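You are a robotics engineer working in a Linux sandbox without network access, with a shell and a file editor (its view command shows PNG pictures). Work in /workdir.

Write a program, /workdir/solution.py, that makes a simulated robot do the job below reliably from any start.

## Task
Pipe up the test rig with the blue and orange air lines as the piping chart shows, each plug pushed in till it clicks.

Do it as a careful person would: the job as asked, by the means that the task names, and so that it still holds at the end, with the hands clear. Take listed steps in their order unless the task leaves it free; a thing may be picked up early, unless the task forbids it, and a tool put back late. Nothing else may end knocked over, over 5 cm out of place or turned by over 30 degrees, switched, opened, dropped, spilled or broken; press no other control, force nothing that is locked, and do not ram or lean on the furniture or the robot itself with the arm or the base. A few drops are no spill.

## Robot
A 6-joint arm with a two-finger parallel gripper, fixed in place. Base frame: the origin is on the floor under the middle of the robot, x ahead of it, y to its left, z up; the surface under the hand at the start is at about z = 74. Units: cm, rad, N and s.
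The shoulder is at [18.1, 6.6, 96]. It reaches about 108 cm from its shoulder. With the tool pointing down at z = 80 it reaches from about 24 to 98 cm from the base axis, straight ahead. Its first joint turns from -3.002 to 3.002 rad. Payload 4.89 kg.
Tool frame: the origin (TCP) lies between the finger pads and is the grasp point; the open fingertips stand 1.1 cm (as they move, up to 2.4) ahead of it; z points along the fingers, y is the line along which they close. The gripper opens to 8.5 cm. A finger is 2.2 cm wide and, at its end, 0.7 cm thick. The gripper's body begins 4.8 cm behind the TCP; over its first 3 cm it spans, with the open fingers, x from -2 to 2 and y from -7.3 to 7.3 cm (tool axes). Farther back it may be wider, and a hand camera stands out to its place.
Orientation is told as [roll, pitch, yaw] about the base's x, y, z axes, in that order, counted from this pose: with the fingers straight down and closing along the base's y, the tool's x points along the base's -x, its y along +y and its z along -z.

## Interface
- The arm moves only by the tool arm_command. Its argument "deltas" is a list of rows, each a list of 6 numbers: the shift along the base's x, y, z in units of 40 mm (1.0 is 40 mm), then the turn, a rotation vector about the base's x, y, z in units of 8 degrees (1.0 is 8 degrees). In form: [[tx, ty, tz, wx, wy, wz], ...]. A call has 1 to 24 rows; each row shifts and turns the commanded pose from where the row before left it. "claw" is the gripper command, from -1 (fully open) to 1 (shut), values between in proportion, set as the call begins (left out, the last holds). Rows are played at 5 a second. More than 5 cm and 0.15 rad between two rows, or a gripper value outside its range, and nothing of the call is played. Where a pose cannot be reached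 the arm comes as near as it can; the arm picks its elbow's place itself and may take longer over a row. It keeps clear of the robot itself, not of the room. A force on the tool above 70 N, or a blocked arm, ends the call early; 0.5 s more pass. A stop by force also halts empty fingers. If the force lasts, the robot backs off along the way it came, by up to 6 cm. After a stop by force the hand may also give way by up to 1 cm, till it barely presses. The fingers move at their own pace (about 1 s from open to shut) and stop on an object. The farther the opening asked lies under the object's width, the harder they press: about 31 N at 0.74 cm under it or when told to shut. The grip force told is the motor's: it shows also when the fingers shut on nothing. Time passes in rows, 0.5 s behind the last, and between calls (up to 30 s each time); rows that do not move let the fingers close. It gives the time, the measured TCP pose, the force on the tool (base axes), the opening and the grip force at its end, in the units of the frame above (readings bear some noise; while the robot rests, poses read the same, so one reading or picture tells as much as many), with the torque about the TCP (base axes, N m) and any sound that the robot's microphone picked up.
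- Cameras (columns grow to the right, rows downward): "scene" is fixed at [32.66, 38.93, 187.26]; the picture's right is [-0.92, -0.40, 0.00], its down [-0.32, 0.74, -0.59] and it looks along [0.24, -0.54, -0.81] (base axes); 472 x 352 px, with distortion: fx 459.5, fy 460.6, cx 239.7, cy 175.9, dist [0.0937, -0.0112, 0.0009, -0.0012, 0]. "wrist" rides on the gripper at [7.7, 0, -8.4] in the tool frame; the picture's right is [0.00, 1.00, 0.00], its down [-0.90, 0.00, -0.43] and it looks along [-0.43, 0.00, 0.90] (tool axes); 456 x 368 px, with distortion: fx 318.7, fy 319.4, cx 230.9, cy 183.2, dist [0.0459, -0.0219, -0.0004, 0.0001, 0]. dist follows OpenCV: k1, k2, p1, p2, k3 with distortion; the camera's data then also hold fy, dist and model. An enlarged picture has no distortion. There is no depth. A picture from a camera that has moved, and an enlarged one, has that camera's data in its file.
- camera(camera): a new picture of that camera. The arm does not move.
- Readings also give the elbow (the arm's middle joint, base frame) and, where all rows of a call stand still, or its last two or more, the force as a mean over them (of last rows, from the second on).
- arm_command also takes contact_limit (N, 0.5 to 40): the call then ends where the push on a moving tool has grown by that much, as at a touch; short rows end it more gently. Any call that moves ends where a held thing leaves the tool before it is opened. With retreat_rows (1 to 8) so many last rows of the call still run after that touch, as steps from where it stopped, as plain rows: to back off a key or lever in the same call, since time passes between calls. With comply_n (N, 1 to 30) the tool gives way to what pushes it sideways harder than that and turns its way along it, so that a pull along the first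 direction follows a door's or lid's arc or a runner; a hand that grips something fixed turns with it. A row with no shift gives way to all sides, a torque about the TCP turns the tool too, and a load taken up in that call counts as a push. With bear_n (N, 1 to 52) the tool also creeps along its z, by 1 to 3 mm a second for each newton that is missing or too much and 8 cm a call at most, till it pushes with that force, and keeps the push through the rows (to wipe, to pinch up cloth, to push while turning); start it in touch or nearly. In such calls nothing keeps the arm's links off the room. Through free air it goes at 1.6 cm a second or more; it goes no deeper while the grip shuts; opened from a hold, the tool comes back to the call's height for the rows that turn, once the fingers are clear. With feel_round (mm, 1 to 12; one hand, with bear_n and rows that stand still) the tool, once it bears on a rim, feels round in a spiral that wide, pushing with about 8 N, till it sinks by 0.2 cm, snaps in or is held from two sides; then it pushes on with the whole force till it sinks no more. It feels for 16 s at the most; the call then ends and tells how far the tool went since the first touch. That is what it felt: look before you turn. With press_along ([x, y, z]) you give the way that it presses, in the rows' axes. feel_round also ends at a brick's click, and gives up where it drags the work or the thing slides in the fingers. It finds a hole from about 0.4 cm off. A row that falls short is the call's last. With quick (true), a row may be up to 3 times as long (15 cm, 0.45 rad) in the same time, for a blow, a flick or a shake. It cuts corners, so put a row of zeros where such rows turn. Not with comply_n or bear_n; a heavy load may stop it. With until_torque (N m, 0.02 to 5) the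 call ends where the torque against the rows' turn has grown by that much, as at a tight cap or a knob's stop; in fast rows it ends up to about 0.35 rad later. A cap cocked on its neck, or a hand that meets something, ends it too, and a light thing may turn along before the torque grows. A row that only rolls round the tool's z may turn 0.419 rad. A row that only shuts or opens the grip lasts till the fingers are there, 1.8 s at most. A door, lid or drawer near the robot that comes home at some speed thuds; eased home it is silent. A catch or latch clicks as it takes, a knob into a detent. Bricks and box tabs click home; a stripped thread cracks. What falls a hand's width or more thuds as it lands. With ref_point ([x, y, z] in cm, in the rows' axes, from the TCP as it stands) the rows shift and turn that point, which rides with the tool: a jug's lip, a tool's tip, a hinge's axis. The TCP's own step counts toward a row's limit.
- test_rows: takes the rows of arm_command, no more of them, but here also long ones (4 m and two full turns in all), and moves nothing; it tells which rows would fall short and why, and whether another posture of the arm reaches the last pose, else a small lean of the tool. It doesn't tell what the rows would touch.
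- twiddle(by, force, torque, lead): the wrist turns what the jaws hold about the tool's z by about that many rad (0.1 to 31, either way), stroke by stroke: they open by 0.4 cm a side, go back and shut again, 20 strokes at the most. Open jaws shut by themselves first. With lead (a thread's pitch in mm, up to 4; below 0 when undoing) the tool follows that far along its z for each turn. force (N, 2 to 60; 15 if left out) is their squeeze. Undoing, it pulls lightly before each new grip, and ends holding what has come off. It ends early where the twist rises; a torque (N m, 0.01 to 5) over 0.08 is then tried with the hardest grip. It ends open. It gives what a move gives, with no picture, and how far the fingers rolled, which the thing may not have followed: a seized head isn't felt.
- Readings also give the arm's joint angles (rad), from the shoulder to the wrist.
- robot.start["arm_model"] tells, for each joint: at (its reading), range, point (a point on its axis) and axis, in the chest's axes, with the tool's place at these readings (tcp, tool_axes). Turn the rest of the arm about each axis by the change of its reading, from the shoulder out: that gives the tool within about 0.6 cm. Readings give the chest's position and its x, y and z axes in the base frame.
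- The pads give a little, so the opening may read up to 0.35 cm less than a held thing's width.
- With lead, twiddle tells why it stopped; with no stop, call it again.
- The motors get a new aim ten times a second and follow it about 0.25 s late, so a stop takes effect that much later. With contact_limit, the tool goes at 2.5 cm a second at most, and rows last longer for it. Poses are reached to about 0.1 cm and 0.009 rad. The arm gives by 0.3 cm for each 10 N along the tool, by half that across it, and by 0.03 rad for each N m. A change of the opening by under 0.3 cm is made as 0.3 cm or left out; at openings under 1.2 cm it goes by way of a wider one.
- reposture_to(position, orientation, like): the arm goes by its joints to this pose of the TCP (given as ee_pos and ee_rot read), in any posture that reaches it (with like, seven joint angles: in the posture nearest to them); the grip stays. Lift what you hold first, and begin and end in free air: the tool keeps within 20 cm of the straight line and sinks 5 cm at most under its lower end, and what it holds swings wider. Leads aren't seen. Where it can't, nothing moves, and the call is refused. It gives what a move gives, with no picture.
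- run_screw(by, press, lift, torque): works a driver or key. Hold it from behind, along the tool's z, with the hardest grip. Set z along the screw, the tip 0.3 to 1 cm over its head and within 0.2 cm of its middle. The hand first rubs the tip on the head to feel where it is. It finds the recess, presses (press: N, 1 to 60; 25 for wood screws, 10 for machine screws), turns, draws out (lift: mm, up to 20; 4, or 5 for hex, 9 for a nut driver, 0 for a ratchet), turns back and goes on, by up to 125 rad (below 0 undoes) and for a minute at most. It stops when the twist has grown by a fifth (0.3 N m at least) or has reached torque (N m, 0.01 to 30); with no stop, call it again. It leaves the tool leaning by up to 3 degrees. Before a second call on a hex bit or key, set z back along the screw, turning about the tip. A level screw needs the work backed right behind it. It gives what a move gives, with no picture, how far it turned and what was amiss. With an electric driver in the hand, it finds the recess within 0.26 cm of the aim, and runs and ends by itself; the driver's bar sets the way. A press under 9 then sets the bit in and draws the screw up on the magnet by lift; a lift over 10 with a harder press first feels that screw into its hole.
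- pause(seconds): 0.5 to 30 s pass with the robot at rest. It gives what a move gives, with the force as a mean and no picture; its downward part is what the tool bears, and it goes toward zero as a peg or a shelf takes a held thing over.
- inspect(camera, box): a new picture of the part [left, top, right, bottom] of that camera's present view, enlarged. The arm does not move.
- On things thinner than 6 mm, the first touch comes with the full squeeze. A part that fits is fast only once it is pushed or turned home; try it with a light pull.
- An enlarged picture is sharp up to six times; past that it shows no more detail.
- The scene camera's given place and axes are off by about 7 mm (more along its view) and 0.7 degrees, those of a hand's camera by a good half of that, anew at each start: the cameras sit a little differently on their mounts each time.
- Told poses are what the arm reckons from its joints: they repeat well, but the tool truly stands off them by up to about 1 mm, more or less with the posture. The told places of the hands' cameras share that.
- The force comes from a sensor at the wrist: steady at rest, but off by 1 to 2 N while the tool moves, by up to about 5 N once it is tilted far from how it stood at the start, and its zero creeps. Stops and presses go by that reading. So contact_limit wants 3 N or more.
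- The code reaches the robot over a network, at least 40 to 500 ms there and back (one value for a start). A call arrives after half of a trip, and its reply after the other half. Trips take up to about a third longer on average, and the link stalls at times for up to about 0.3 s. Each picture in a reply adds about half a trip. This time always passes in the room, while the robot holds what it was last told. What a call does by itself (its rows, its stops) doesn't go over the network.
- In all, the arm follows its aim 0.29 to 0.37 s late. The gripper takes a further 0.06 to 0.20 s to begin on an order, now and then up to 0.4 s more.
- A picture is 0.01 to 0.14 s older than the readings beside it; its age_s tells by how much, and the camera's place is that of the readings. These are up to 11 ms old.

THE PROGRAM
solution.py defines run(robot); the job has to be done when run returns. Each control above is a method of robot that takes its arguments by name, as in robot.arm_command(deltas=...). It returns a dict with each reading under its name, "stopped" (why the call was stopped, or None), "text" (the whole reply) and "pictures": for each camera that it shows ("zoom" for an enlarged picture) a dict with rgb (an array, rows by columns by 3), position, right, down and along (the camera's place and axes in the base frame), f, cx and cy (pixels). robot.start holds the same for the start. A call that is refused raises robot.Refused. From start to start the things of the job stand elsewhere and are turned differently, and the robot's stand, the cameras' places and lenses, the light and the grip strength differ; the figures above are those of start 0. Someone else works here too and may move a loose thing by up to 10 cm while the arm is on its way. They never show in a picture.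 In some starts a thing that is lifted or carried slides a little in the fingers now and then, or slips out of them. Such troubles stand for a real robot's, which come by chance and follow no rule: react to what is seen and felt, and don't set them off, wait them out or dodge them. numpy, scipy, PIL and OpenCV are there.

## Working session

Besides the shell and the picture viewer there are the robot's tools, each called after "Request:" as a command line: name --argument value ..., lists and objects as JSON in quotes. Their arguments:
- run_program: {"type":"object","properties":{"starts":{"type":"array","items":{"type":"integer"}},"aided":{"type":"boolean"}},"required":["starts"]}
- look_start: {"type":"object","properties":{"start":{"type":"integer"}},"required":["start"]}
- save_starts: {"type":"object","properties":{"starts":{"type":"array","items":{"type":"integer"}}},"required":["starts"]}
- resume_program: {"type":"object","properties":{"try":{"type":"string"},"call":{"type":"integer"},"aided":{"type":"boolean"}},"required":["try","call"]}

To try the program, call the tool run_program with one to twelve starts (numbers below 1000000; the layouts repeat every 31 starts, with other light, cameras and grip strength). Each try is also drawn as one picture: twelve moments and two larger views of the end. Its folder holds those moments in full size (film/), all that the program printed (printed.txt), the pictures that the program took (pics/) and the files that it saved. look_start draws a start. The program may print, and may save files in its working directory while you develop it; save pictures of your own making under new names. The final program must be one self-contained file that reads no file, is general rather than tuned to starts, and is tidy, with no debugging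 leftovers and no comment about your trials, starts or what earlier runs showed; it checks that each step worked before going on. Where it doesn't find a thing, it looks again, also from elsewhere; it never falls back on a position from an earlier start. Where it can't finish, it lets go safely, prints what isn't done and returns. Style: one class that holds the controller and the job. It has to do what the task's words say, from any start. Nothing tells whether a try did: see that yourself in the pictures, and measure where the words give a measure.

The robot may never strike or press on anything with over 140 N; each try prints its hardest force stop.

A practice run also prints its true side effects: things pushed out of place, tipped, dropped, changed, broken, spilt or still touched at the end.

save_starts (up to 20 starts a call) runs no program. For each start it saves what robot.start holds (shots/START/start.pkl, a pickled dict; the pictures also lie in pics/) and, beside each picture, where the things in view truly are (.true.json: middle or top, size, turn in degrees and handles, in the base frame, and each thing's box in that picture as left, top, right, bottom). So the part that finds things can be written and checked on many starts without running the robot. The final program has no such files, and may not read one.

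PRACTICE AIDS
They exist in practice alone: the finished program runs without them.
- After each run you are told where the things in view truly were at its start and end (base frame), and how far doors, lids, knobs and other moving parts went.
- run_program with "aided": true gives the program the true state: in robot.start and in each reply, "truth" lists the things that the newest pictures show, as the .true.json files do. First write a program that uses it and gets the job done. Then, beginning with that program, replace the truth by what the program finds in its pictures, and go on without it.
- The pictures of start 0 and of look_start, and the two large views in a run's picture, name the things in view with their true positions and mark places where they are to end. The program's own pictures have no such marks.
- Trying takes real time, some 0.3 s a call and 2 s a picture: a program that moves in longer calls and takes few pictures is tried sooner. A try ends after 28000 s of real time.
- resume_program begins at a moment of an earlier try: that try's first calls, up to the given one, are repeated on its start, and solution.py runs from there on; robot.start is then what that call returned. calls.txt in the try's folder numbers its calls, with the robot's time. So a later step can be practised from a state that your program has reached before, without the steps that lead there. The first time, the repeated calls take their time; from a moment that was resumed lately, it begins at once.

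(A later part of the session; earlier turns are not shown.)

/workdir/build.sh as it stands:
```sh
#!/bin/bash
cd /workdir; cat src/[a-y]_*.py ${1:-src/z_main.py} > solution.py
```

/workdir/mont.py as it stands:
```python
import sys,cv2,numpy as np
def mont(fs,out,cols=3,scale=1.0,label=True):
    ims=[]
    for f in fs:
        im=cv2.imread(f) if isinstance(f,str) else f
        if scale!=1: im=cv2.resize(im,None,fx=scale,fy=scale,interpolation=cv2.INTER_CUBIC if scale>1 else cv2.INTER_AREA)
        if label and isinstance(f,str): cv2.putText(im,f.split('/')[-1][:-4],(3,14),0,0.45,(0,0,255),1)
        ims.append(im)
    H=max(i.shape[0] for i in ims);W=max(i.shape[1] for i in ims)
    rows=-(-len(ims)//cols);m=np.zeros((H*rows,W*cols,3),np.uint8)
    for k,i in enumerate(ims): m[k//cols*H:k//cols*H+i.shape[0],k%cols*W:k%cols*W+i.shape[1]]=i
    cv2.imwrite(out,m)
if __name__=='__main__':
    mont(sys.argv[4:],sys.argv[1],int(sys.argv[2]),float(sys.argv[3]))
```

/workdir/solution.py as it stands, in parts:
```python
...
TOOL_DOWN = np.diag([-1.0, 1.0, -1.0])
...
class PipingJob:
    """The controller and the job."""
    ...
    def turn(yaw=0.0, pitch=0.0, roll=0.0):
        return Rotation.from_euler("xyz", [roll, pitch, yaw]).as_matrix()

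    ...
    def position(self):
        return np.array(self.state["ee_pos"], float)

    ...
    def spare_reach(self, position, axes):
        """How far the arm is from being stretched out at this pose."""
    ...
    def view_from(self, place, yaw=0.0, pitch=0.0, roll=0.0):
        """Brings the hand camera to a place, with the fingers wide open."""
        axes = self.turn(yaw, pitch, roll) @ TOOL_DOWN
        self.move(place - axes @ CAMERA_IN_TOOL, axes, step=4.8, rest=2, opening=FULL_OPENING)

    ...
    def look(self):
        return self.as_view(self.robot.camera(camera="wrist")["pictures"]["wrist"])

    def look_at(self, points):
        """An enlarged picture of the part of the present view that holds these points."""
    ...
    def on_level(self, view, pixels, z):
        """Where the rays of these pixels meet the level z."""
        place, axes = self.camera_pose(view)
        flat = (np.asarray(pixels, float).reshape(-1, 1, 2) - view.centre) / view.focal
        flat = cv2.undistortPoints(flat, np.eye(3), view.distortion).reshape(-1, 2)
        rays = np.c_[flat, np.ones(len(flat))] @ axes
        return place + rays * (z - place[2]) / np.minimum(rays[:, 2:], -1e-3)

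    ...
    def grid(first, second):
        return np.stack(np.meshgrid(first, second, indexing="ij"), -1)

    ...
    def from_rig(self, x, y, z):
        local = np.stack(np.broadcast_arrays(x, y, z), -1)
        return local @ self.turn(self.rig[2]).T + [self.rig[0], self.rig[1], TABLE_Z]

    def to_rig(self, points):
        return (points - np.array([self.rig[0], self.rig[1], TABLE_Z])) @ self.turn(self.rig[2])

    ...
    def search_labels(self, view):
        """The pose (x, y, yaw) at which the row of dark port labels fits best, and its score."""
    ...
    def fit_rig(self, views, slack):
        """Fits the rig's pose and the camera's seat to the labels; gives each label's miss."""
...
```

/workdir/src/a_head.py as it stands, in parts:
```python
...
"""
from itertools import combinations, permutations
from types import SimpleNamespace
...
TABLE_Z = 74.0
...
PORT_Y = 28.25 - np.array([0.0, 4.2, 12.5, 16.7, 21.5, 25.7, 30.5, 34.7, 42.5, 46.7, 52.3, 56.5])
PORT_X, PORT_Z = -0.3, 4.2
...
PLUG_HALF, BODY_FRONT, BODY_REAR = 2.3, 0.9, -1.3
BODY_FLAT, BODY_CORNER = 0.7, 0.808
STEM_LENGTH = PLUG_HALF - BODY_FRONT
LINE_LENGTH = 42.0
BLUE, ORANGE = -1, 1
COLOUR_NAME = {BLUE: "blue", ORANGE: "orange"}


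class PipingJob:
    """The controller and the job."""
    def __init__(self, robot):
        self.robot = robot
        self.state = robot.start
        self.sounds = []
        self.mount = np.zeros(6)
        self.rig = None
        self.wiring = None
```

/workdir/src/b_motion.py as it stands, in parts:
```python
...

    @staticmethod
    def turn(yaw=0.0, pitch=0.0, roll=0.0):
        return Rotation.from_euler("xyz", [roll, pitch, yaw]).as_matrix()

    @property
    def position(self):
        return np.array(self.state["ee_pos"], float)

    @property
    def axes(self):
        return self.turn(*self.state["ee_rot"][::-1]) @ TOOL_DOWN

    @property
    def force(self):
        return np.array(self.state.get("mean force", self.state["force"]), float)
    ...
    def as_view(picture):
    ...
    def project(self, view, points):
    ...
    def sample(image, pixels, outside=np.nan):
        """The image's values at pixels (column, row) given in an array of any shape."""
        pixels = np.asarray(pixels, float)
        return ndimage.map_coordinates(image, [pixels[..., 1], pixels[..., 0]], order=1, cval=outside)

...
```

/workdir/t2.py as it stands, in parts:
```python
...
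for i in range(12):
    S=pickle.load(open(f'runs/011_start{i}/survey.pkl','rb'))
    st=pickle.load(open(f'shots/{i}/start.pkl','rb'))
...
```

```bash
cd /workdir; cat > t3.py <<'E'
import pickle,json,numpy as np
from types import SimpleNamespace
from solution import *
np.set_printoptions(precision=2,suppress=True,linewidth=160)
def need(j,p,yaw,roll_max):
    for pitch in np.arange(0,0.9,0.02):
        A=j.turn(yaw)@j.turn(roll=-roll_max)@j.turn(pitch=-pitch)@TOOL_DOWN
        if j.spare_reach(p-1.9*A[:,2],A)>1.5: return round(pitch,2)
for i in range(31):
    st=pickle.load(open(f'shots/{i}/start.pkl','rb'));j=PipingJob(SimpleNamespace(start=st))
    T=sum((json.load(open(f'shots/{i}/pics/000_{c}.true.json'))['things'] for c in('scene','wrist')),[])
    P=[(np.array(t['centre']),np.radians(t['yaw']+90)) for t in T if 'plug' in t['name']]
    P=[(p,(h+np.pi/2)%np.pi-np.pi/2) for p,h in P]
    w=min(P,key=lambda q:j.spare_reach(q[0],TOOL_DOWN))
    print(i,w[0],round(w[1],2),round(j.spare_reach(w[0]+[0,0,1.9],TOOL_DOWN),1),need(j,w[0],w[1],0),need(j,w[0],w[1],0.15),set(t['name'] for t in T if 'line' not in t['name']),st['chest position'],st['ee_pos'])
for f in [(89.9,-21.9),(84.3,-32.6),(76,-38),(85.4,-28),(90,-28),(85,-38)]:
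    print(f,[need(j,np.array([f[0]-1.9,f[1]-28.25,78.2]),0,r) for r in(0,0.15,0.3,0.45)])
E
python3 t3.py
```

```text
0 [ 60.1 -61.4  74.7] -0.66 10.8 0.0 0.0 set() [-0.01, 0.01, 96.0] [38.86, -32.04, 107.34]
1 [ 60.  -64.3  74.7] -0.33 8.7 0.0 0.0 set() [-0.01, -0.01, 96.0] [43.29, -30.3, 109.51]
2 [ 74.6 -61.3  74.7] -0.21 0.5 0.06 0.0 set() [0.0, -0.01, 95.99] [27.94, -34.65, 108.85]
3 [ 71.3 -53.7  74.7] -0.52 8.1 0.0 0.0 set() [-0.0, 0.01, 96.0] [51.66, -2.19, 112.94]
4 [ 71.4 -68.8  74.7] 0.24 -2.4 0.34 0.06 set() [-0.02, 0.0, 96.0] [47.65, -38.67, 110.41]
5 [ 72.1 -57.9  74.7] 0.21 4.7 0.0 0.0 set() [-0.01, -0.01, 96.0] [54.6, -33.77, 106.4]
6 [ 61.2 -68.2  74.7] 0.12 4.9 0.0 0.0 set() [-0.01, -0.02, 96.0] [12.09, -44.35, 106.96]
7 [ 69.  -56.4  74.7] 0.02 8.1 0.0 0.0 set() [-0.01, -0.02, 96.02] [61.87, -10.78, 105.55]
8 [ 61.2 -48.6  74.7] 0.33 19.2 0.0 0.0 set() [0.01, -0.02, 96.01] [38.88, -44.67, 107.35]
9 [ 68.5 -62.6  74.7] -0.14 4.1 0.0 0.0 set() [-0.0, 0.0, 96.0] [41.24, -40.54, 106.96]
10 [ 53.4 -67.2  74.7] -0.31 10.4 0.0 0.0 set() [0.0, 0.01, 96.0] [27.62, -44.47, 107.41]
11 [ 70.3 -52.8  74.7] -0.09 9.5 0.0 0.0 set() [0.02, -0.01, 96.02] [55.37, 10.97, 111.22]
12 [ 72.8 -60.   74.7] 0.52 2.8 0.0 0.0 set() [-0.0, 0.01, 96.01] [30.24, -52.07, 105.64]
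13 [ 83.8 -26.4  74.7] 0.59 10.5 0.0 0.0 set() [0.0, 0.0, 95.99] [33.36, -28.8, 111.44]
14 [ 74.5 -52.   74.7] 0.1 6.6 0.0 0.0 set() [0.01, 0.01, 96.0] [38.23, -49.56, 108.46]
15 [ 82.3 -49.4  74.7] 0.14 1.7 0.0 0.0 set() [-0.01, 0.0, 96.01] [48.61, 10.31, 112.98]
16 [ 61.6 -46.2  74.7] -0.4 20.5 0.0 0.0 set() [-0.01, 0.0, 96.0] [51.78, -16.19, 104.09]
17 [ 72.  -53.9  74.7] 0.38 7.4 0.0 0.0 set() [0.01, 0.01, 96.0] [35.17, -33.63, 108.86]
18 [ 60.5 -64.3  74.7] -0.59 8.3 0.0 0.0 set() [-0.0, 0.01, 96.01] [54.86, -19.35, 103.02]
19 [ 72.  -56.7  74.7] -0.44 5.6 0.0 0.0 set() [0.01, 0.0, 96.01] [51.81, -5.2, 103.55]
20 [ 73.  -54.7  74.7] -0.49 6.1 0.0 0.0 set() [0.01, -0.02, 96.0] [57.55, 27.77, 103.81]
21 [ 68.8 -70.7  74.7] -0.47 -2.0 0.16 0.1 set() [-0.01, 0.0, 96.0] [47.0, -28.41, 103.21]
22 [ 68.7 -54.6  74.7] -0.42 9.5 0.0 0.0 set() [0.0, -0.01, 95.99] [41.07, -35.71, 105.01]
23 [ 83.2 -46.5  74.7] 0.26 2.4 0.0 0.0 set() [-0.0, 0.01, 96.02] [57.47, -22.72, 113.02]
24 [ 74.2 -51.9  74.7] 0.37 6.9 0.0 0.0 set() [-0.0, 0.01, 96.0] [54.42, -25.62, 104.87]
25 [ 74.9 -62.1  74.7] -0.02 -0.2 0.1 0.0 set() [0.01, 0.01, 96.0] [54.91, 18.93, 110.47]
26 [ 71.3 -65.1  74.7] 0.05 0.3 0.08 0.0 set() [0.02, 0.01, 96.01] [44.3, -37.01, 107.57]
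27 [ 74.1 -53.6  74.7] 0.4 5.9 0.0 0.0 set() [0.0, 0.01, 96.0] [54.88, 11.11, 111.54]
28 [ 63.8 -59.9  74.7] -0.33 9.4 0.0 0.0 set() [-0.0, 0.0, 96.02] [55.88, -4.29, 105.95]
29 [ 66.6 -48.8  74.7] -0.16 14.9 0.0 0.0 set() [0.01, -0.0, 96.01] [30.81, -32.74, 107.52]
30 [ 73.  -66.8  74.7] -0.1 -2.1 0.18 0.06 set() [-0.0, -0.01, 96.01] [51.11, -9.99, 103.91]
(89.9, -21.9) [np.float64(0.26), np.float64(0.16), np.float64(0.08), np.float64(0.0)]
(84.3, -32.6) [np.float64(0.36), np.float64(0.24), np.float64(0.12), np.float64(0.02)]
(76, -38) [np.float64(0.24), np.float64(0.08), np.float64(0.0), np.float64(0.0)]
(85.4, -28) [np.float64(0.24), np.float64(0.14), np.float64(0.04), np.float64(0.0)]
(90, -28) [np.float64(0.44), np.float64(0.34), np.float64(0.24), np.float64(0.16)]
(85, -38) [np.float64(0.64), np.float64(0.5), np.float64(0.36), np.float64(0.24)]
```

```bash
cd /workdir; cat > src/e_plug.py <<'E'
    # ------------------------------------------------------------------ measuring a plug

    def outline(self, view, plug, shape):
        """The corners and outward edge normals of a convex part of the plug in the picture."""
        pixels = self.project(view, shape @ plug.axes.T + plug.position)
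        corners = pixels[cv2.convexHull(pixels.astype(np.float32), returnPoints=False)[:, 0]]
        edges = np.roll(corners, -1, 0) - corners
        return corners, edges[:, ::-1] * [1, -1] / (np.linalg.norm(edges, axis=1, keepdims=True) + 1e-9)

    @staticmethod
    def beyond(outline, pixels):
        """How far pixels lie outside an outline; negative inside it."""
        return ((pixels[:, None] - outline[0]) * outline[1]).sum(2).max(1)

    def colour_edges(self, view, plug, maps, scale, reach):
        """The pixels where the colour ends near the body's, the boot's and the line's outlines."""
        body, boot, stub = (self.outline(view, plug, shape) for shape in PLUG_SHAPES)
        tint, colour = maps
        steps = np.arange(-reach - 0.1, reach + 0.1, 0.01) * scale
        found, expected = [], 0
        for (corners, normals), other, side, fall in ((body, boot, 1, 1), (boot, body, -1, -1), (stub, boot, -1, 1)):
            loop = np.vstack([corners, corners[:1]])
            way = np.r_[0, np.cumsum(np.linalg.norm(np.diff(loop, axis=0), axis=1))]
            stations = np.arange(0, way[-1], 0.05 * scale)
            pixels = np.c_[np.interp(stations, way, loop[:, 0]), np.interp(stations, way, loop[:, 1])]
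            visible = side * self.beyond(other, pixels) > 0.08 * scale
            pixels, normals = pixels[visible], normals[np.searchsorted(way, stations[visible], "right") - 1]
            profiles = pixels[:, None] + normals[:, None] * steps[:, None]
            level = np.clip(self.sample(tint, profiles, 0.0), 0.0, 0.7)
            drop = fall * (level[:, :-14] - level[:, 14:])
            drop = ndimage.uniform_filter1d(drop, 9, axis=1) * (1 - 0.3 * (steps[7:-7] / steps[0]) ** 2)
            slope = -fall * ndimage.gaussian_filter1d(self.sample(colour, profiles, 0.0), 1.5, axis=1, order=1)
            slope *= np.abs(np.arange(len(steps)) - 7 - drop.argmax(1)[:, None]) <= 7
            weight = np.maximum(slope - 0.5 * slope.max(1, keepdims=True), 1e-9)
            edge = (weight * steps).sum(1) / weight.sum(1)
            found.append((pixels + normals * edge[:, None])[drop.max(1, initial=0) > 0.25])
            expected += len(pixels)
        return found, expected

    def fit_plug(self, view, guess, doubt):
        """Fits the plug's shape to a picture; doubt is the guess's spread in the plug's own axes."""
        balanced = view.rgb * self.white_balance(view.rgb)
        maps = [cv2.GaussianBlur(image * guess.colour, (0, 0), 0.8)
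                for image in (self.tint(view.rgb), balanced[..., 0] - balanced[..., 2])]
        scale = view.focal[0] / np.linalg.norm(guess.position - view.position)

        def changed(values):
            return Plug(guess.colour, guess.position + guess.axes @ values[:3],
                        guess.axes @ cv2.Rodrigues(values[3:])[0])

        def misses(values):
            return np.concatenate([self.beyond(self.outline(view, changed(values), shape), pixels)
                                   for shape, pixels in zip(PLUG_SHAPES, edges)]) / scale

        values = np.zeros(6)
        for reach in (0.4, 0.25, 0.12, 0.06):
            edges, expected = self.colour_edges(view, changed(values), maps, scale, reach)
            if sum(map(len, edges)) < 30:
                return guess._replace(score=0.0)
            values = least_squares(lambda v: np.r_[misses(v) / (0.3 * reach), 3 * v / doubt], values,
                                   loss="soft_l1", x_scale=0.1, max_nfev=12).x
        return changed(values)._replace(score=(np.abs(misses(values)) < 0.04).sum() / expected)

E
python3 - <<'E'
s=open('src/a_head.py').read()
s=s.replace("from itertools import","from collections import namedtuple\nfrom itertools import")
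s=s.replace('''LINE_LENGTH = 42.0
''','''PLUG_SHAPES = [np.array([[x, radius * np.cos(angle), radius * np.sin(angle)] for x, radius in rings
                         for angle in np.arange(sides) * 2 * np.pi / sides])
               for sides, rings in ((6, ((0.9, 0.73), (0.82, 0.808), (-1.22, 0.808), (-1.3, 0.73))),
                                    (20, ((-1.3, 0.5), (-1.6, 0.5), (-2.3, 0.3))),
                                    (20, ((-2.3, 0.2), (-3.2, 0.2))))]
LINE_LENGTH = 42.0
''')
s=s.replace('''ORANGE: "orange"}
''','''ORANGE: "orange"}

Plug = namedtuple("Plug", "colour position axes score port", defaults=(0.0, None))
''')
open('src/a_head.py','w').write(s)
s=open('src/b_motion.py').read()
old=s[s.index("    @staticmethod\n    def tint"):s.index("    @staticmethod\n    def grid")]
new='''    @staticmethod
    def white_balance(rgb):
        """The gains that take the light's own colour out of a picture of mostly grey things."""
        pixels = rgb.reshape(-1, 3)[::7] + 1.0
        pixels = pixels[(pixels.max(1) < 1.45 * pixels.min(1)) & (pixels.min(1) > 35) & (pixels.max(1) < 250)]
        return np.median(pixels.mean(1, keepdims=True) / pixels, axis=0) if len(pixels) else np.ones(3)

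    def tint(self, rgb):
        """About 1 on orange, -1 on blue and 0 on grey."""
        balanced = rgb * self.white_balance(rgb)
        red, blue = balanced[..., 0], balanced[..., 2]
        return (red - blue) / (red + blue + 40.0) / 0.42

'''
s=s.replace(old,new)
open('src/b_motion.py','w').write(s)
E
./build.sh
cat > t4.py <<'E'
import pickle,time,numpy as np,sys,cv2
from types import SimpleNamespace
from solution import *
from mont import mont
np.set_printoptions(precision=3,suppress=True,linewidth=160)
def draw(j,v,p,edges=True):
    im=cv2.resize(v.rgb[...,::-1].astype(np.uint8),None,fx=2,fy=2,interpolation=cv2.INTER_CUBIC)
    for sh in PLUG_SHAPES: cv2.polylines(im,[((j.outline(v,p,sh)[0]*2+0.5)*16).astype(np.int32)],True,(0,255,0),1,cv2.LINE_AA,4)
    return im
if __name__=='__main__':
    S=pickle.load(open('runs/006_start0/survey.pkl','rb'))
    st=pickle.load(open('shots/0/start.pkl','rb'));j=PipingJob(SimpleNamespace(start=st))
    j.mount=np.array([-0.23,0.02,-0.45,-0.007,-0.002,-0.001])
    ims=[];rel=None
    for k,(a,r) in enumerate(S):
        p=list(r['pictures'].values())[0];v=j.as_view(p);j.state=a
        if np.linalg.norm(v.position-j.position)>20: continue
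        g=Plug(BLUE,np.array([65.8,-34,74.7]),j.turn(-0.297))
        if k>3: g=Plug(BLUE,j.position+j.axes@[0,0,1.95],j.axes@TOOL_DOWN)
        t=time.time();f=j.fit_plug(v,g,np.array([1,1,1,.3,.3,.3]))
        print(k,list(r['pictures']),round(f.score,2),f.position,Rotation.from_matrix(f.axes).as_euler('xyz'),(f.position-j.position)@j.axes,Rotation.from_matrix(TOOL_DOWN@j.axes.T@f.axes).as_euler('xyz'),round(time.time()-t,2))
        if 'zoom' in r['pictures']: ims.append(draw(j,v,f)[:620,200:720])
    mont(ims[:3],'v/a.png',3)
E
python3 t4.py
```

```text
0 ['wrist'] 0.98 [ 65.844 -34.021  74.305] [-0.008 -0.064 -0.294] [-0.063 -0.042  7.615] [-0.01  -0.061  0.004] 0.15
1 ['wrist'] 0.95 [ 65.847 -34.035  74.412] [ 0.012 -0.036 -0.295] [-0.055 -0.015  2.238] [ 0.015 -0.04   0.003] 0.11
2 ['zoom'] 0.95 [ 65.838 -34.022  74.468] [ 0.001 -0.03  -0.295] [-0.042 -0.007  2.182] [ 0.004 -0.034  0.003] 0.11
3 ['zoom'] 0.78 [ 65.733 -33.993  74.606] [-0.017  0.001 -0.306] [ 0.067 -0.009  2.054] [-0.014 -0.003 -0.008] 0.11
4 ['zoom'] 0.81 [ 65.766 -33.963  78.824] [-0.019 -0.012 -0.308] [ 0.011 -0.008  2.116] [-0.021 -0.008 -0.009] 0.12
5 ['wrist'] 0.81 [ 68.274 -16.941  79.553] [-0.073 -0.079 -0.009] [-0.236 -0.011  2.506] [-0.077 -0.084 -0.012] 0.16
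7 ['wrist'] 0.86 [ 71.416 -16.961  77.481] [ 0.026 -0.066  0.   ] [-0.19  -0.02   2.408] [ 0.031 -0.068 -0.003] 0.17
8 ['zoom'] 0.8 [ 71.066 -16.951  77.955] [0.03  0.015 0.005] [ 0.16  -0.011  1.935] [0.035 0.013 0.002] 0.09
9 ['zoom'] 0.79 [ 72.131 -16.931  77.961] [0.039 0.03  0.003] [0.132 0.027 1.962] [0.043 0.006 0.003] 0.09
```

View /workdir/v/a.png

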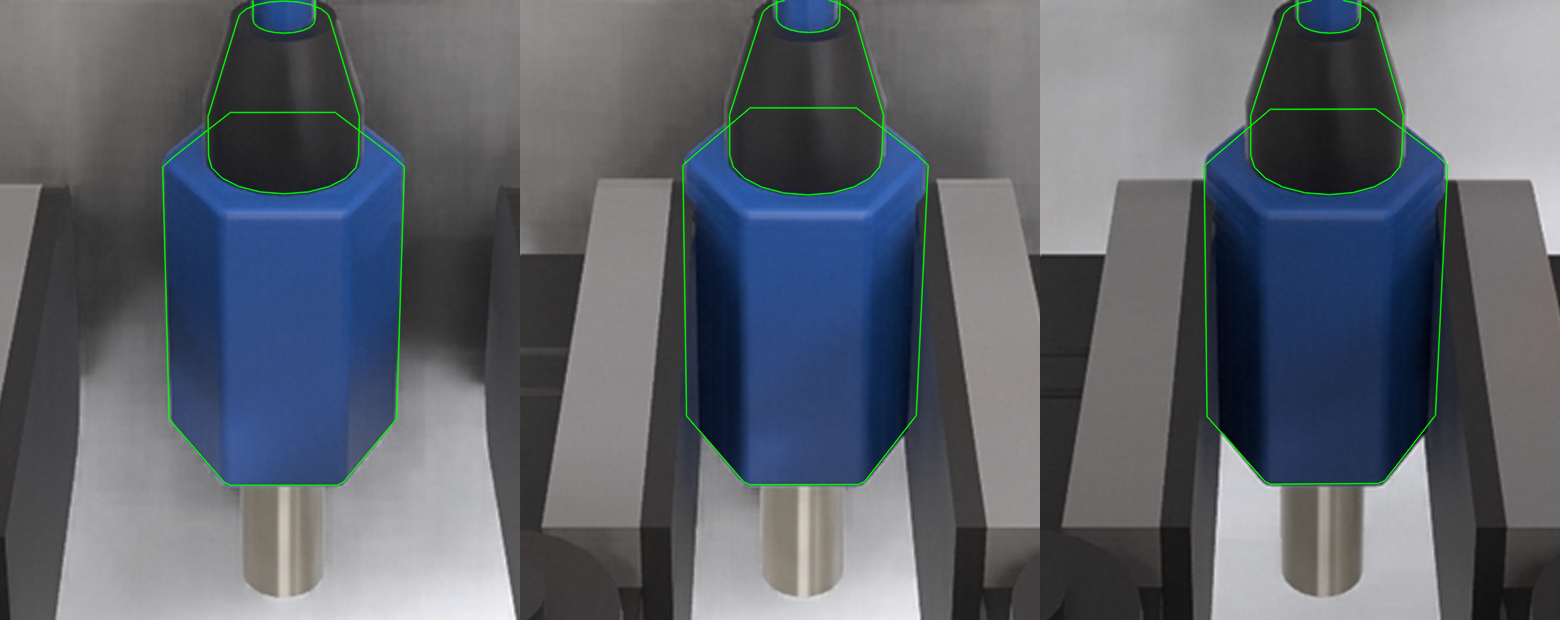

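```bash
cd /workdir; cat > src/d_lines.py <<'E'
    # ------------------------------------------------------------------ plugs and lines on the table

    def top_view(self, views, middle, half, cell):
        """The table seen from above, at the height of the plugs' axes; later views overlay earlier ones."""
        low = middle[:2] - half
        places = low + self.grid(*(np.arange(0, 2 * extent, cell) for extent in half))
        points = np.dstack([places, np.full(places.shape[:2], TABLE_Z + BODY_FLAT)])
        layers = np.zeros((2,) + places.shape[:2], np.float32)
        for view in views:
            pixels = self.project(view, points)
            value = view.rgb.max(2)
            width = int(3.5 * view.focal[0] / np.linalg.norm(middle - view.position)) | 1
            ground = cv2.medianBlur(value.astype(np.uint8), min(width, 201)) + 1.0
            seen = np.array([self.sample(image, pixels) for image in (self.tint(view.rgb), value / ground)])
            layers = np.where(np.isnan(seen), layers, seen)
        hue = {colour: np.clip(1.6 * colour * layers[0] - 0.25, 0, 1) for colour in (BLUE, ORANGE)}
        black = np.clip(1.7 - 2.0 * layers[1], 0, 1) * (1 - hue[BLUE]) * (1 - hue[ORANGE])
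        return SimpleNamespace(low=low, cell=cell, hue=hue, black=black)

    def read(self, top, layer, places):
        return self.sample(layer, (places[..., 1::-1] - top.low[::-1]) / top.cell, 0.0)

    @staticmethod
    def heading(plug):
        return np.arctan2(plug.axes[1, 0], plug.axes[0, 0])

    @staticmethod
    def wrap(angle):
        return (angle + np.pi) % (2 * np.pi) - np.pi

    def plug_scores(self, top, colour, places, headings):
        """How much the top view looks like a plug, for each place and heading."""
        turns = np.array([self.turn(heading)[:2, :2] for heading in headings])

        def mean(layer, along, across):
            offsets = np.einsum("hij,nj->hni", turns, self.grid(along, across).reshape(-1, 2))
            return self.read(top, layer, places[:, None, None] + offsets).mean(2)

        own = top.hue[colour]
        body = mean(own + 0.6 * top.hue[-colour], np.linspace(-0.9, 0.7, 5), np.linspace(-0.55, 0.55, 5))
        boot = mean(top.black, [-2.0, -1.75, -1.5], [-0.2, 0.0, 0.2])
        line = np.max([mean(own, [-3.1, -2.7], [side]) for side in (-0.3, 0.0, 0.3)], axis=0)
        stem = mean(own, [1.4, 1.8, 2.2], [0.0])
        flanks = mean(own, [-0.8, -0.1, 0.6], [-1.15, 1.15])
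        return body ** 2 * np.sqrt(boot) * (0.4 + 0.6 * line) * (1 - 0.4 * stem) * (1 - 0.3 * flanks)

    def loose_plugs(self, top, colour):
        """The plugs of a colour that lie in front of the rig, the clearest first."""
        width, skip = int(1.1 / top.cell) | 1, max(int(0.13 / top.cell), 1)
        solid = cv2.blur(top.hue[colour], (width, width))[::skip, ::skip] > 0.55
        places = top.low + np.argwhere(solid) * skip * top.cell
        points = np.c_[places, np.full(len(places), TABLE_Z + BODY_FLAT)]
        points = points[self.to_rig(points)[:, 0] < -1.0]
        headings = np.arange(-np.pi, np.pi, np.pi / 30)
        scores = self.plug_scores(top, colour, points[:, :2], headings)
        plugs = []
        while scores.max(initial=0.0) > 0.2:
            place, heading = np.unravel_index(scores.argmax(), scores.shape)
            plugs.append(Plug(colour, points[place], self.turn(headings[heading]), scores[place, heading]))
            offsets = (points - points[place]) @ plugs[-1].axes
            scores[(np.abs(offsets[:, 0]) < 2.0) & (np.abs(offsets[:, 1]) < 1.2)] = 0.0
        return plugs

    def seated_plug(self, colour, port):
        return Plug(colour, self.from_rig(PORT_X - BODY_FRONT, PORT_Y[port], PORT_Z), self.turn(self.rig[2]), 1.0, port)

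    def as_seen(self, view, plug):
        """Where a plug that stands above the table shows in the top view."""
        return plug._replace(position=self.on_level(view, self.project(view, plug.position), TABLE_Z + BODY_FLAT)[0])

    def trace(self, top, plug, steps):
        """Follows the line from a plug's boot; gives, for each step, the cheapest courses so far.

        A course is a row of x, y, heading, cost and the index of the course that it continues.
        """
        own = top.hue[plug.colour]
        toll = np.minimum(1 - own, 1 - 0.6 * np.maximum(top.hue[-plug.colour], top.black))
        gain = 1 - cv2.GaussianBlur(toll, (0, 0), 0.06 / top.cell)
        bends = np.array([-0.45, -0.22, -0.08, 0.0, 0.08, 0.22, 0.45])
        start = plug.position - PLUG_HALF * plug.axes[:, 0]
        courses = np.array([[*(start + side * plug.axes[:, 1])[:2], self.heading(plug) + np.pi, 0.0, 0]
                            for side in (-0.2, 0.0, 0.2)])
        history = [courses]
        for _ in range(steps):
            headings = (courses[:, 2:3] + bends).ravel()
            parents = np.repeat(np.arange(len(courses)), len(bends))
            places = courses[parents, :2] + TRACE_STEP * np.c_[np.cos(headings), np.sin(headings)]
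            costs = (courses[:, 3:4] + 4.0 * bends ** 2).ravel() + 1 - self.read(top, gain, places)
            order = np.argsort(costs)
            cells = np.round(np.c_[places / 0.25, self.wrap(headings) / 0.17]) @ [1e6, 1e2, 1.0]
            kept = order[np.sort(np.unique(cells[order], return_index=True)[1])[:1500]]
            courses = np.c_[places, headings, costs, parents][kept]
            history.append(courses)
        return history

    def link_cost(self, history, plug):
        """The cost of the cheapest traced course that has a line's length and ends in this plug's boot."""
        boot = (plug.position - PLUG_HALF * plug.axes[:, 0])[:2]
        best = 30.0
        for step, courses in enumerate(history):
            extra = step * TRACE_STEP - LINE_LENGTH
            costs = (courses[:, 3] - 0.1 * step + 4.0 * np.linalg.norm(courses[:, :2] - boot, axis=1)
                     + 4.0 * self.wrap(courses[:, 2] - self.heading(plug)) ** 2)
            best = min(best, costs.min() + max(0.5 * (-extra - 3.0), 2.0 * (extra - 2.0), 0.0))
        return best

    def surprise(self, first, second):
        """How unlike any line of the last survey, or a line laid out ready, these two ends lie."""
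        def moved(now, before):
            if now.port is not None or before.port is not None:
                return 0.0 if now.port == before.port else 20.0
            return min(np.linalg.norm(now.position - before.position), 8.0)

        costs = [moved(first, a) + moved(second, b)
                 for line in self.lines if line[0].colour == first.colour for a, b in permutations(line)]
        if first.port is None and second.port is None:
            along, across, _ = np.abs((second.position - first.position) @ first.axes)
            askew = abs(self.wrap(self.heading(first) - self.heading(second)))
            costs.append(3.0 + min(2 * along + max(across - 6.0, 0.0) + 15 * askew, 10.0))
        return min(costs, default=16.0)

    def pair_up(self, top, view, ends):
        """Sorts the plugs of one colour into lines; a plug whose mate is hidden is left out."""
        shown = [self.as_seen(view, plug) for plug in ends]
        traces = [self.trace(top, plug, int((LINE_LENGTH + 6) / TRACE_STEP)) for plug in shown]
        costs = {(a, b): min(self.link_cost(traces[a], shown[b]), self.link_cost(traces[b], shown[a]))
                 + self.surprise(ends[a], ends[b]) for a, b in combinations(range(len(ends)), 2)}
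        choices = [pairs for count in range(len(ends) // 2 + 1) for pairs in combinations(costs, count)
                   if len({end for pair in pairs for end in pair}) == 2 * count]
        self.debug_costs = costs
        best = min(choices, key=lambda pairs: sum(costs[pair] - 40.0 for pair in pairs))
        return [(ends[a], ends[b]) for a, b in best]

    def survey(self, aside=0.0):
        """Looks over the table and the ports, and updates which plugs belong to one line."""
        self.view_from(self.from_rig(-42.0, aside, 58.0), self.rig[2])
        views = [self.look()] + [self.look_at(self.from_rig([-30.0, 2.0], [side * 39.0, -side], 0.0)) for side in (-1, 1)]
        self.sort_out(views)

    def sort_out(self, views):
        self.table = top = self.top_view(views, self.from_rig(-24.0, 0.0, 0.0), np.array([30.0, 55.0]), 0.125)
        lines = []
        for colour in (BLUE, ORANGE):
            ports = [port for line in self.wiring if line[0] == colour for port in line[1:]]
            ends = []
            for port in ports:
                plug = self.seated_plug(colour, port)
                patch = self.grid(np.linspace(-0.6, 0.4, 4), np.linspace(-0.4, 0.4, 4)) @ plug.axes[:2, :2].T
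                if self.read(top, top.hue[colour], self.as_seen(views[0], plug).position[:2] + patch).mean() > 0.5:
                    ends.append(plug)
            ends += self.loose_plugs(top, colour)[:len(ports) - len(ends)]
            lines += self.pair_up(top, views[0], ends)
        self.lines = lines

E
python3 - <<'E'
s=open('src/a_head.py').read()
s=s.replace("LINE_LENGTH = 42.0\n","LINE_LENGTH, TRACE_STEP = 42.0, 0.5\n")
s=s.replace("        self.wiring = None\n","        self.wiring = None\n        self.table = None\n        self.lines = []\n")
open('src/a_head.py','w').write(s)
E
./build.sh
cat > t5.py <<'E'
import pickle,time,numpy as np,sys,cv2
from types import SimpleNamespace
from solution import *
from mont import mont
np.set_printoptions(precision=2,suppress=True,linewidth=160)
W=[(-1, 0, 4), (-1, 2, 8), (-1, 6, 11), (1, 1, 5), (1, 3, 9), (1, 7, 10)]
def drawtop(j,top,lines,view=None):
    im=np.full(top.black.shape+(3,),235.,np.float32)
    for l,c in((top.black,(0,0,0)),(top.hue[-1],(200,80,0)),(top.hue[1],(0,130,255))): im+=l[...,None]*(np.array(c)-im)
    im=im.astype(np.uint8)
    for k,l in enumerate(lines):
        for p in l:
            if view is not None: p=j.as_seen(view,p)
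            q=lambda x:tuple((((p.position+x*p.axes[:,0])[:2]-top.low)/top.cell)[::-1].round().astype(int).tolist())
            cv2.line(im,q(0),q(2.3),(0,200,0),1);cv2.putText(im,str(k),q(4.5),0,0.6,(0,0,200),2)
    return im
if __name__=='__main__':
  ims=[]
  for i in range(12):
    S=pickle.load(open(f'runs/011_start{i}/survey.pkl','rb'))
    st=pickle.load(open(f'shots/{i}/start.pkl','rb'))
    j=PipingJob(SimpleNamespace(start=st));j.wiring=W
    V=[j.as_view(list(r['pictures'].values())[0]) for a,r in S]
    sc,j.rig=j.search_labels(V[4]);j.fit_rig(V[4:6],0.9)
    t=time.time();j.sort_out(V[1:4]);t=time.time()-t
    print(i,round(t,1),[np.array([p.score for p in j.loose_plugs(j.table,c)]) for c in(-1,1)],np.array(sorted(j.debug_costs.values())[:6]))
    ims.append(drawtop(j,j.table,j.lines))
  mont(ims,'v/a.png',3,0.62)
E
python3 t5.py
```

```text
0 4.4 [array([0.9 , 0.9 , 0.87, 0.81, 0.73, 0.69]), array([0.95, 0.94, 0.94, 0.92, 0.9 , 0.89])] [ 0.25  1.07  6.5  13.32 21.25 31.04]
1 3.6 [array([0.91, 0.9 , 0.89, 0.77, 0.7 , 0.53]), array([0.97, 0.96, 0.93, 0.92, 0.85, 0.83])] [ 2.07  4.69 11.87 42.53 43.   43.  ]
2 3.5 [array([0.9 , 0.87, 0.86, 0.84, 0.65, 0.58]), array([0.96, 0.95, 0.95, 0.94, 0.83, 0.79])] [ 3.09  5.55  6.92 41.01 43.   43.  ]
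3 4.1 [array([0.82, 0.81, 0.76, 0.69, 0.52, 0.47, 0.22, 0.21]), array([0.86, 0.85, 0.85, 0.84, 0.74, 0.62])] [ 0.42  3.24  5.91 19.49 26.14 27.11]
4 3.2 [array([0.9 , 0.86, 0.83, 0.81, 0.51, 0.42]), array([0.94, 0.89, 0.88, 0.84, 0.59, 0.48])] [ 3.82  6.83 13.88 43.   43.   43.  ]
5 4.0 [array([0.96, 0.95, 0.88, 0.8 , 0.73, 0.59]), array([0.96, 0.94, 0.83, 0.81, 0.79, 0.71])] [ 0.55  2.37  5.46 43.   43.   43.  ]
6 3.2 [array([0.93, 0.89, 0.89, 0.85, 0.56, 0.51]), array([0.9 , 0.9 , 0.89, 0.89, 0.87, 0.87])] [ 0.93  1.16  2.36 10.59 10.77 15.74]
7 4.2 [array([0.93, 0.92, 0.89, 0.87, 0.86, 0.85]), array([0.93, 0.93, 0.93, 0.92, 0.9 , 0.89])] [ 2.37  2.62  4.8  26.76 28.83 40.06]
8 3.4 [array([0.96, 0.93, 0.9 , 0.9 , 0.68, 0.58]), array([0.96, 0.96, 0.94, 0.92, 0.9 , 0.89])] [ 0.99  1.76  1.9  43.   43.   43.  ]
9 3.4 [array([0.81, 0.81, 0.8 , 0.8 , 0.61, 0.58]), array([0.93, 0.88, 0.87, 0.87, 0.82, 0.74])] [ 0.66  0.89  2.29 14.74 23.38 29.63]
10 4.3 [array([0.84, 0.82, 0.75, 0.61, 0.53, 0.21, 0.21]), array([0.95, 0.95, 0.95, 0.92, 0.89, 0.87])] [ 3.55 20.73 22.95 34.73 35.57 41.6 ]
11 3.6 [array([0.9 , 0.88, 0.87, 0.85, 0.59, 0.51]), array([0.96, 0.96, 0.94, 0.93, 0.85, 0.78])] [ 0.76  4.58  8.41 43.   43.   43.  ]
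```

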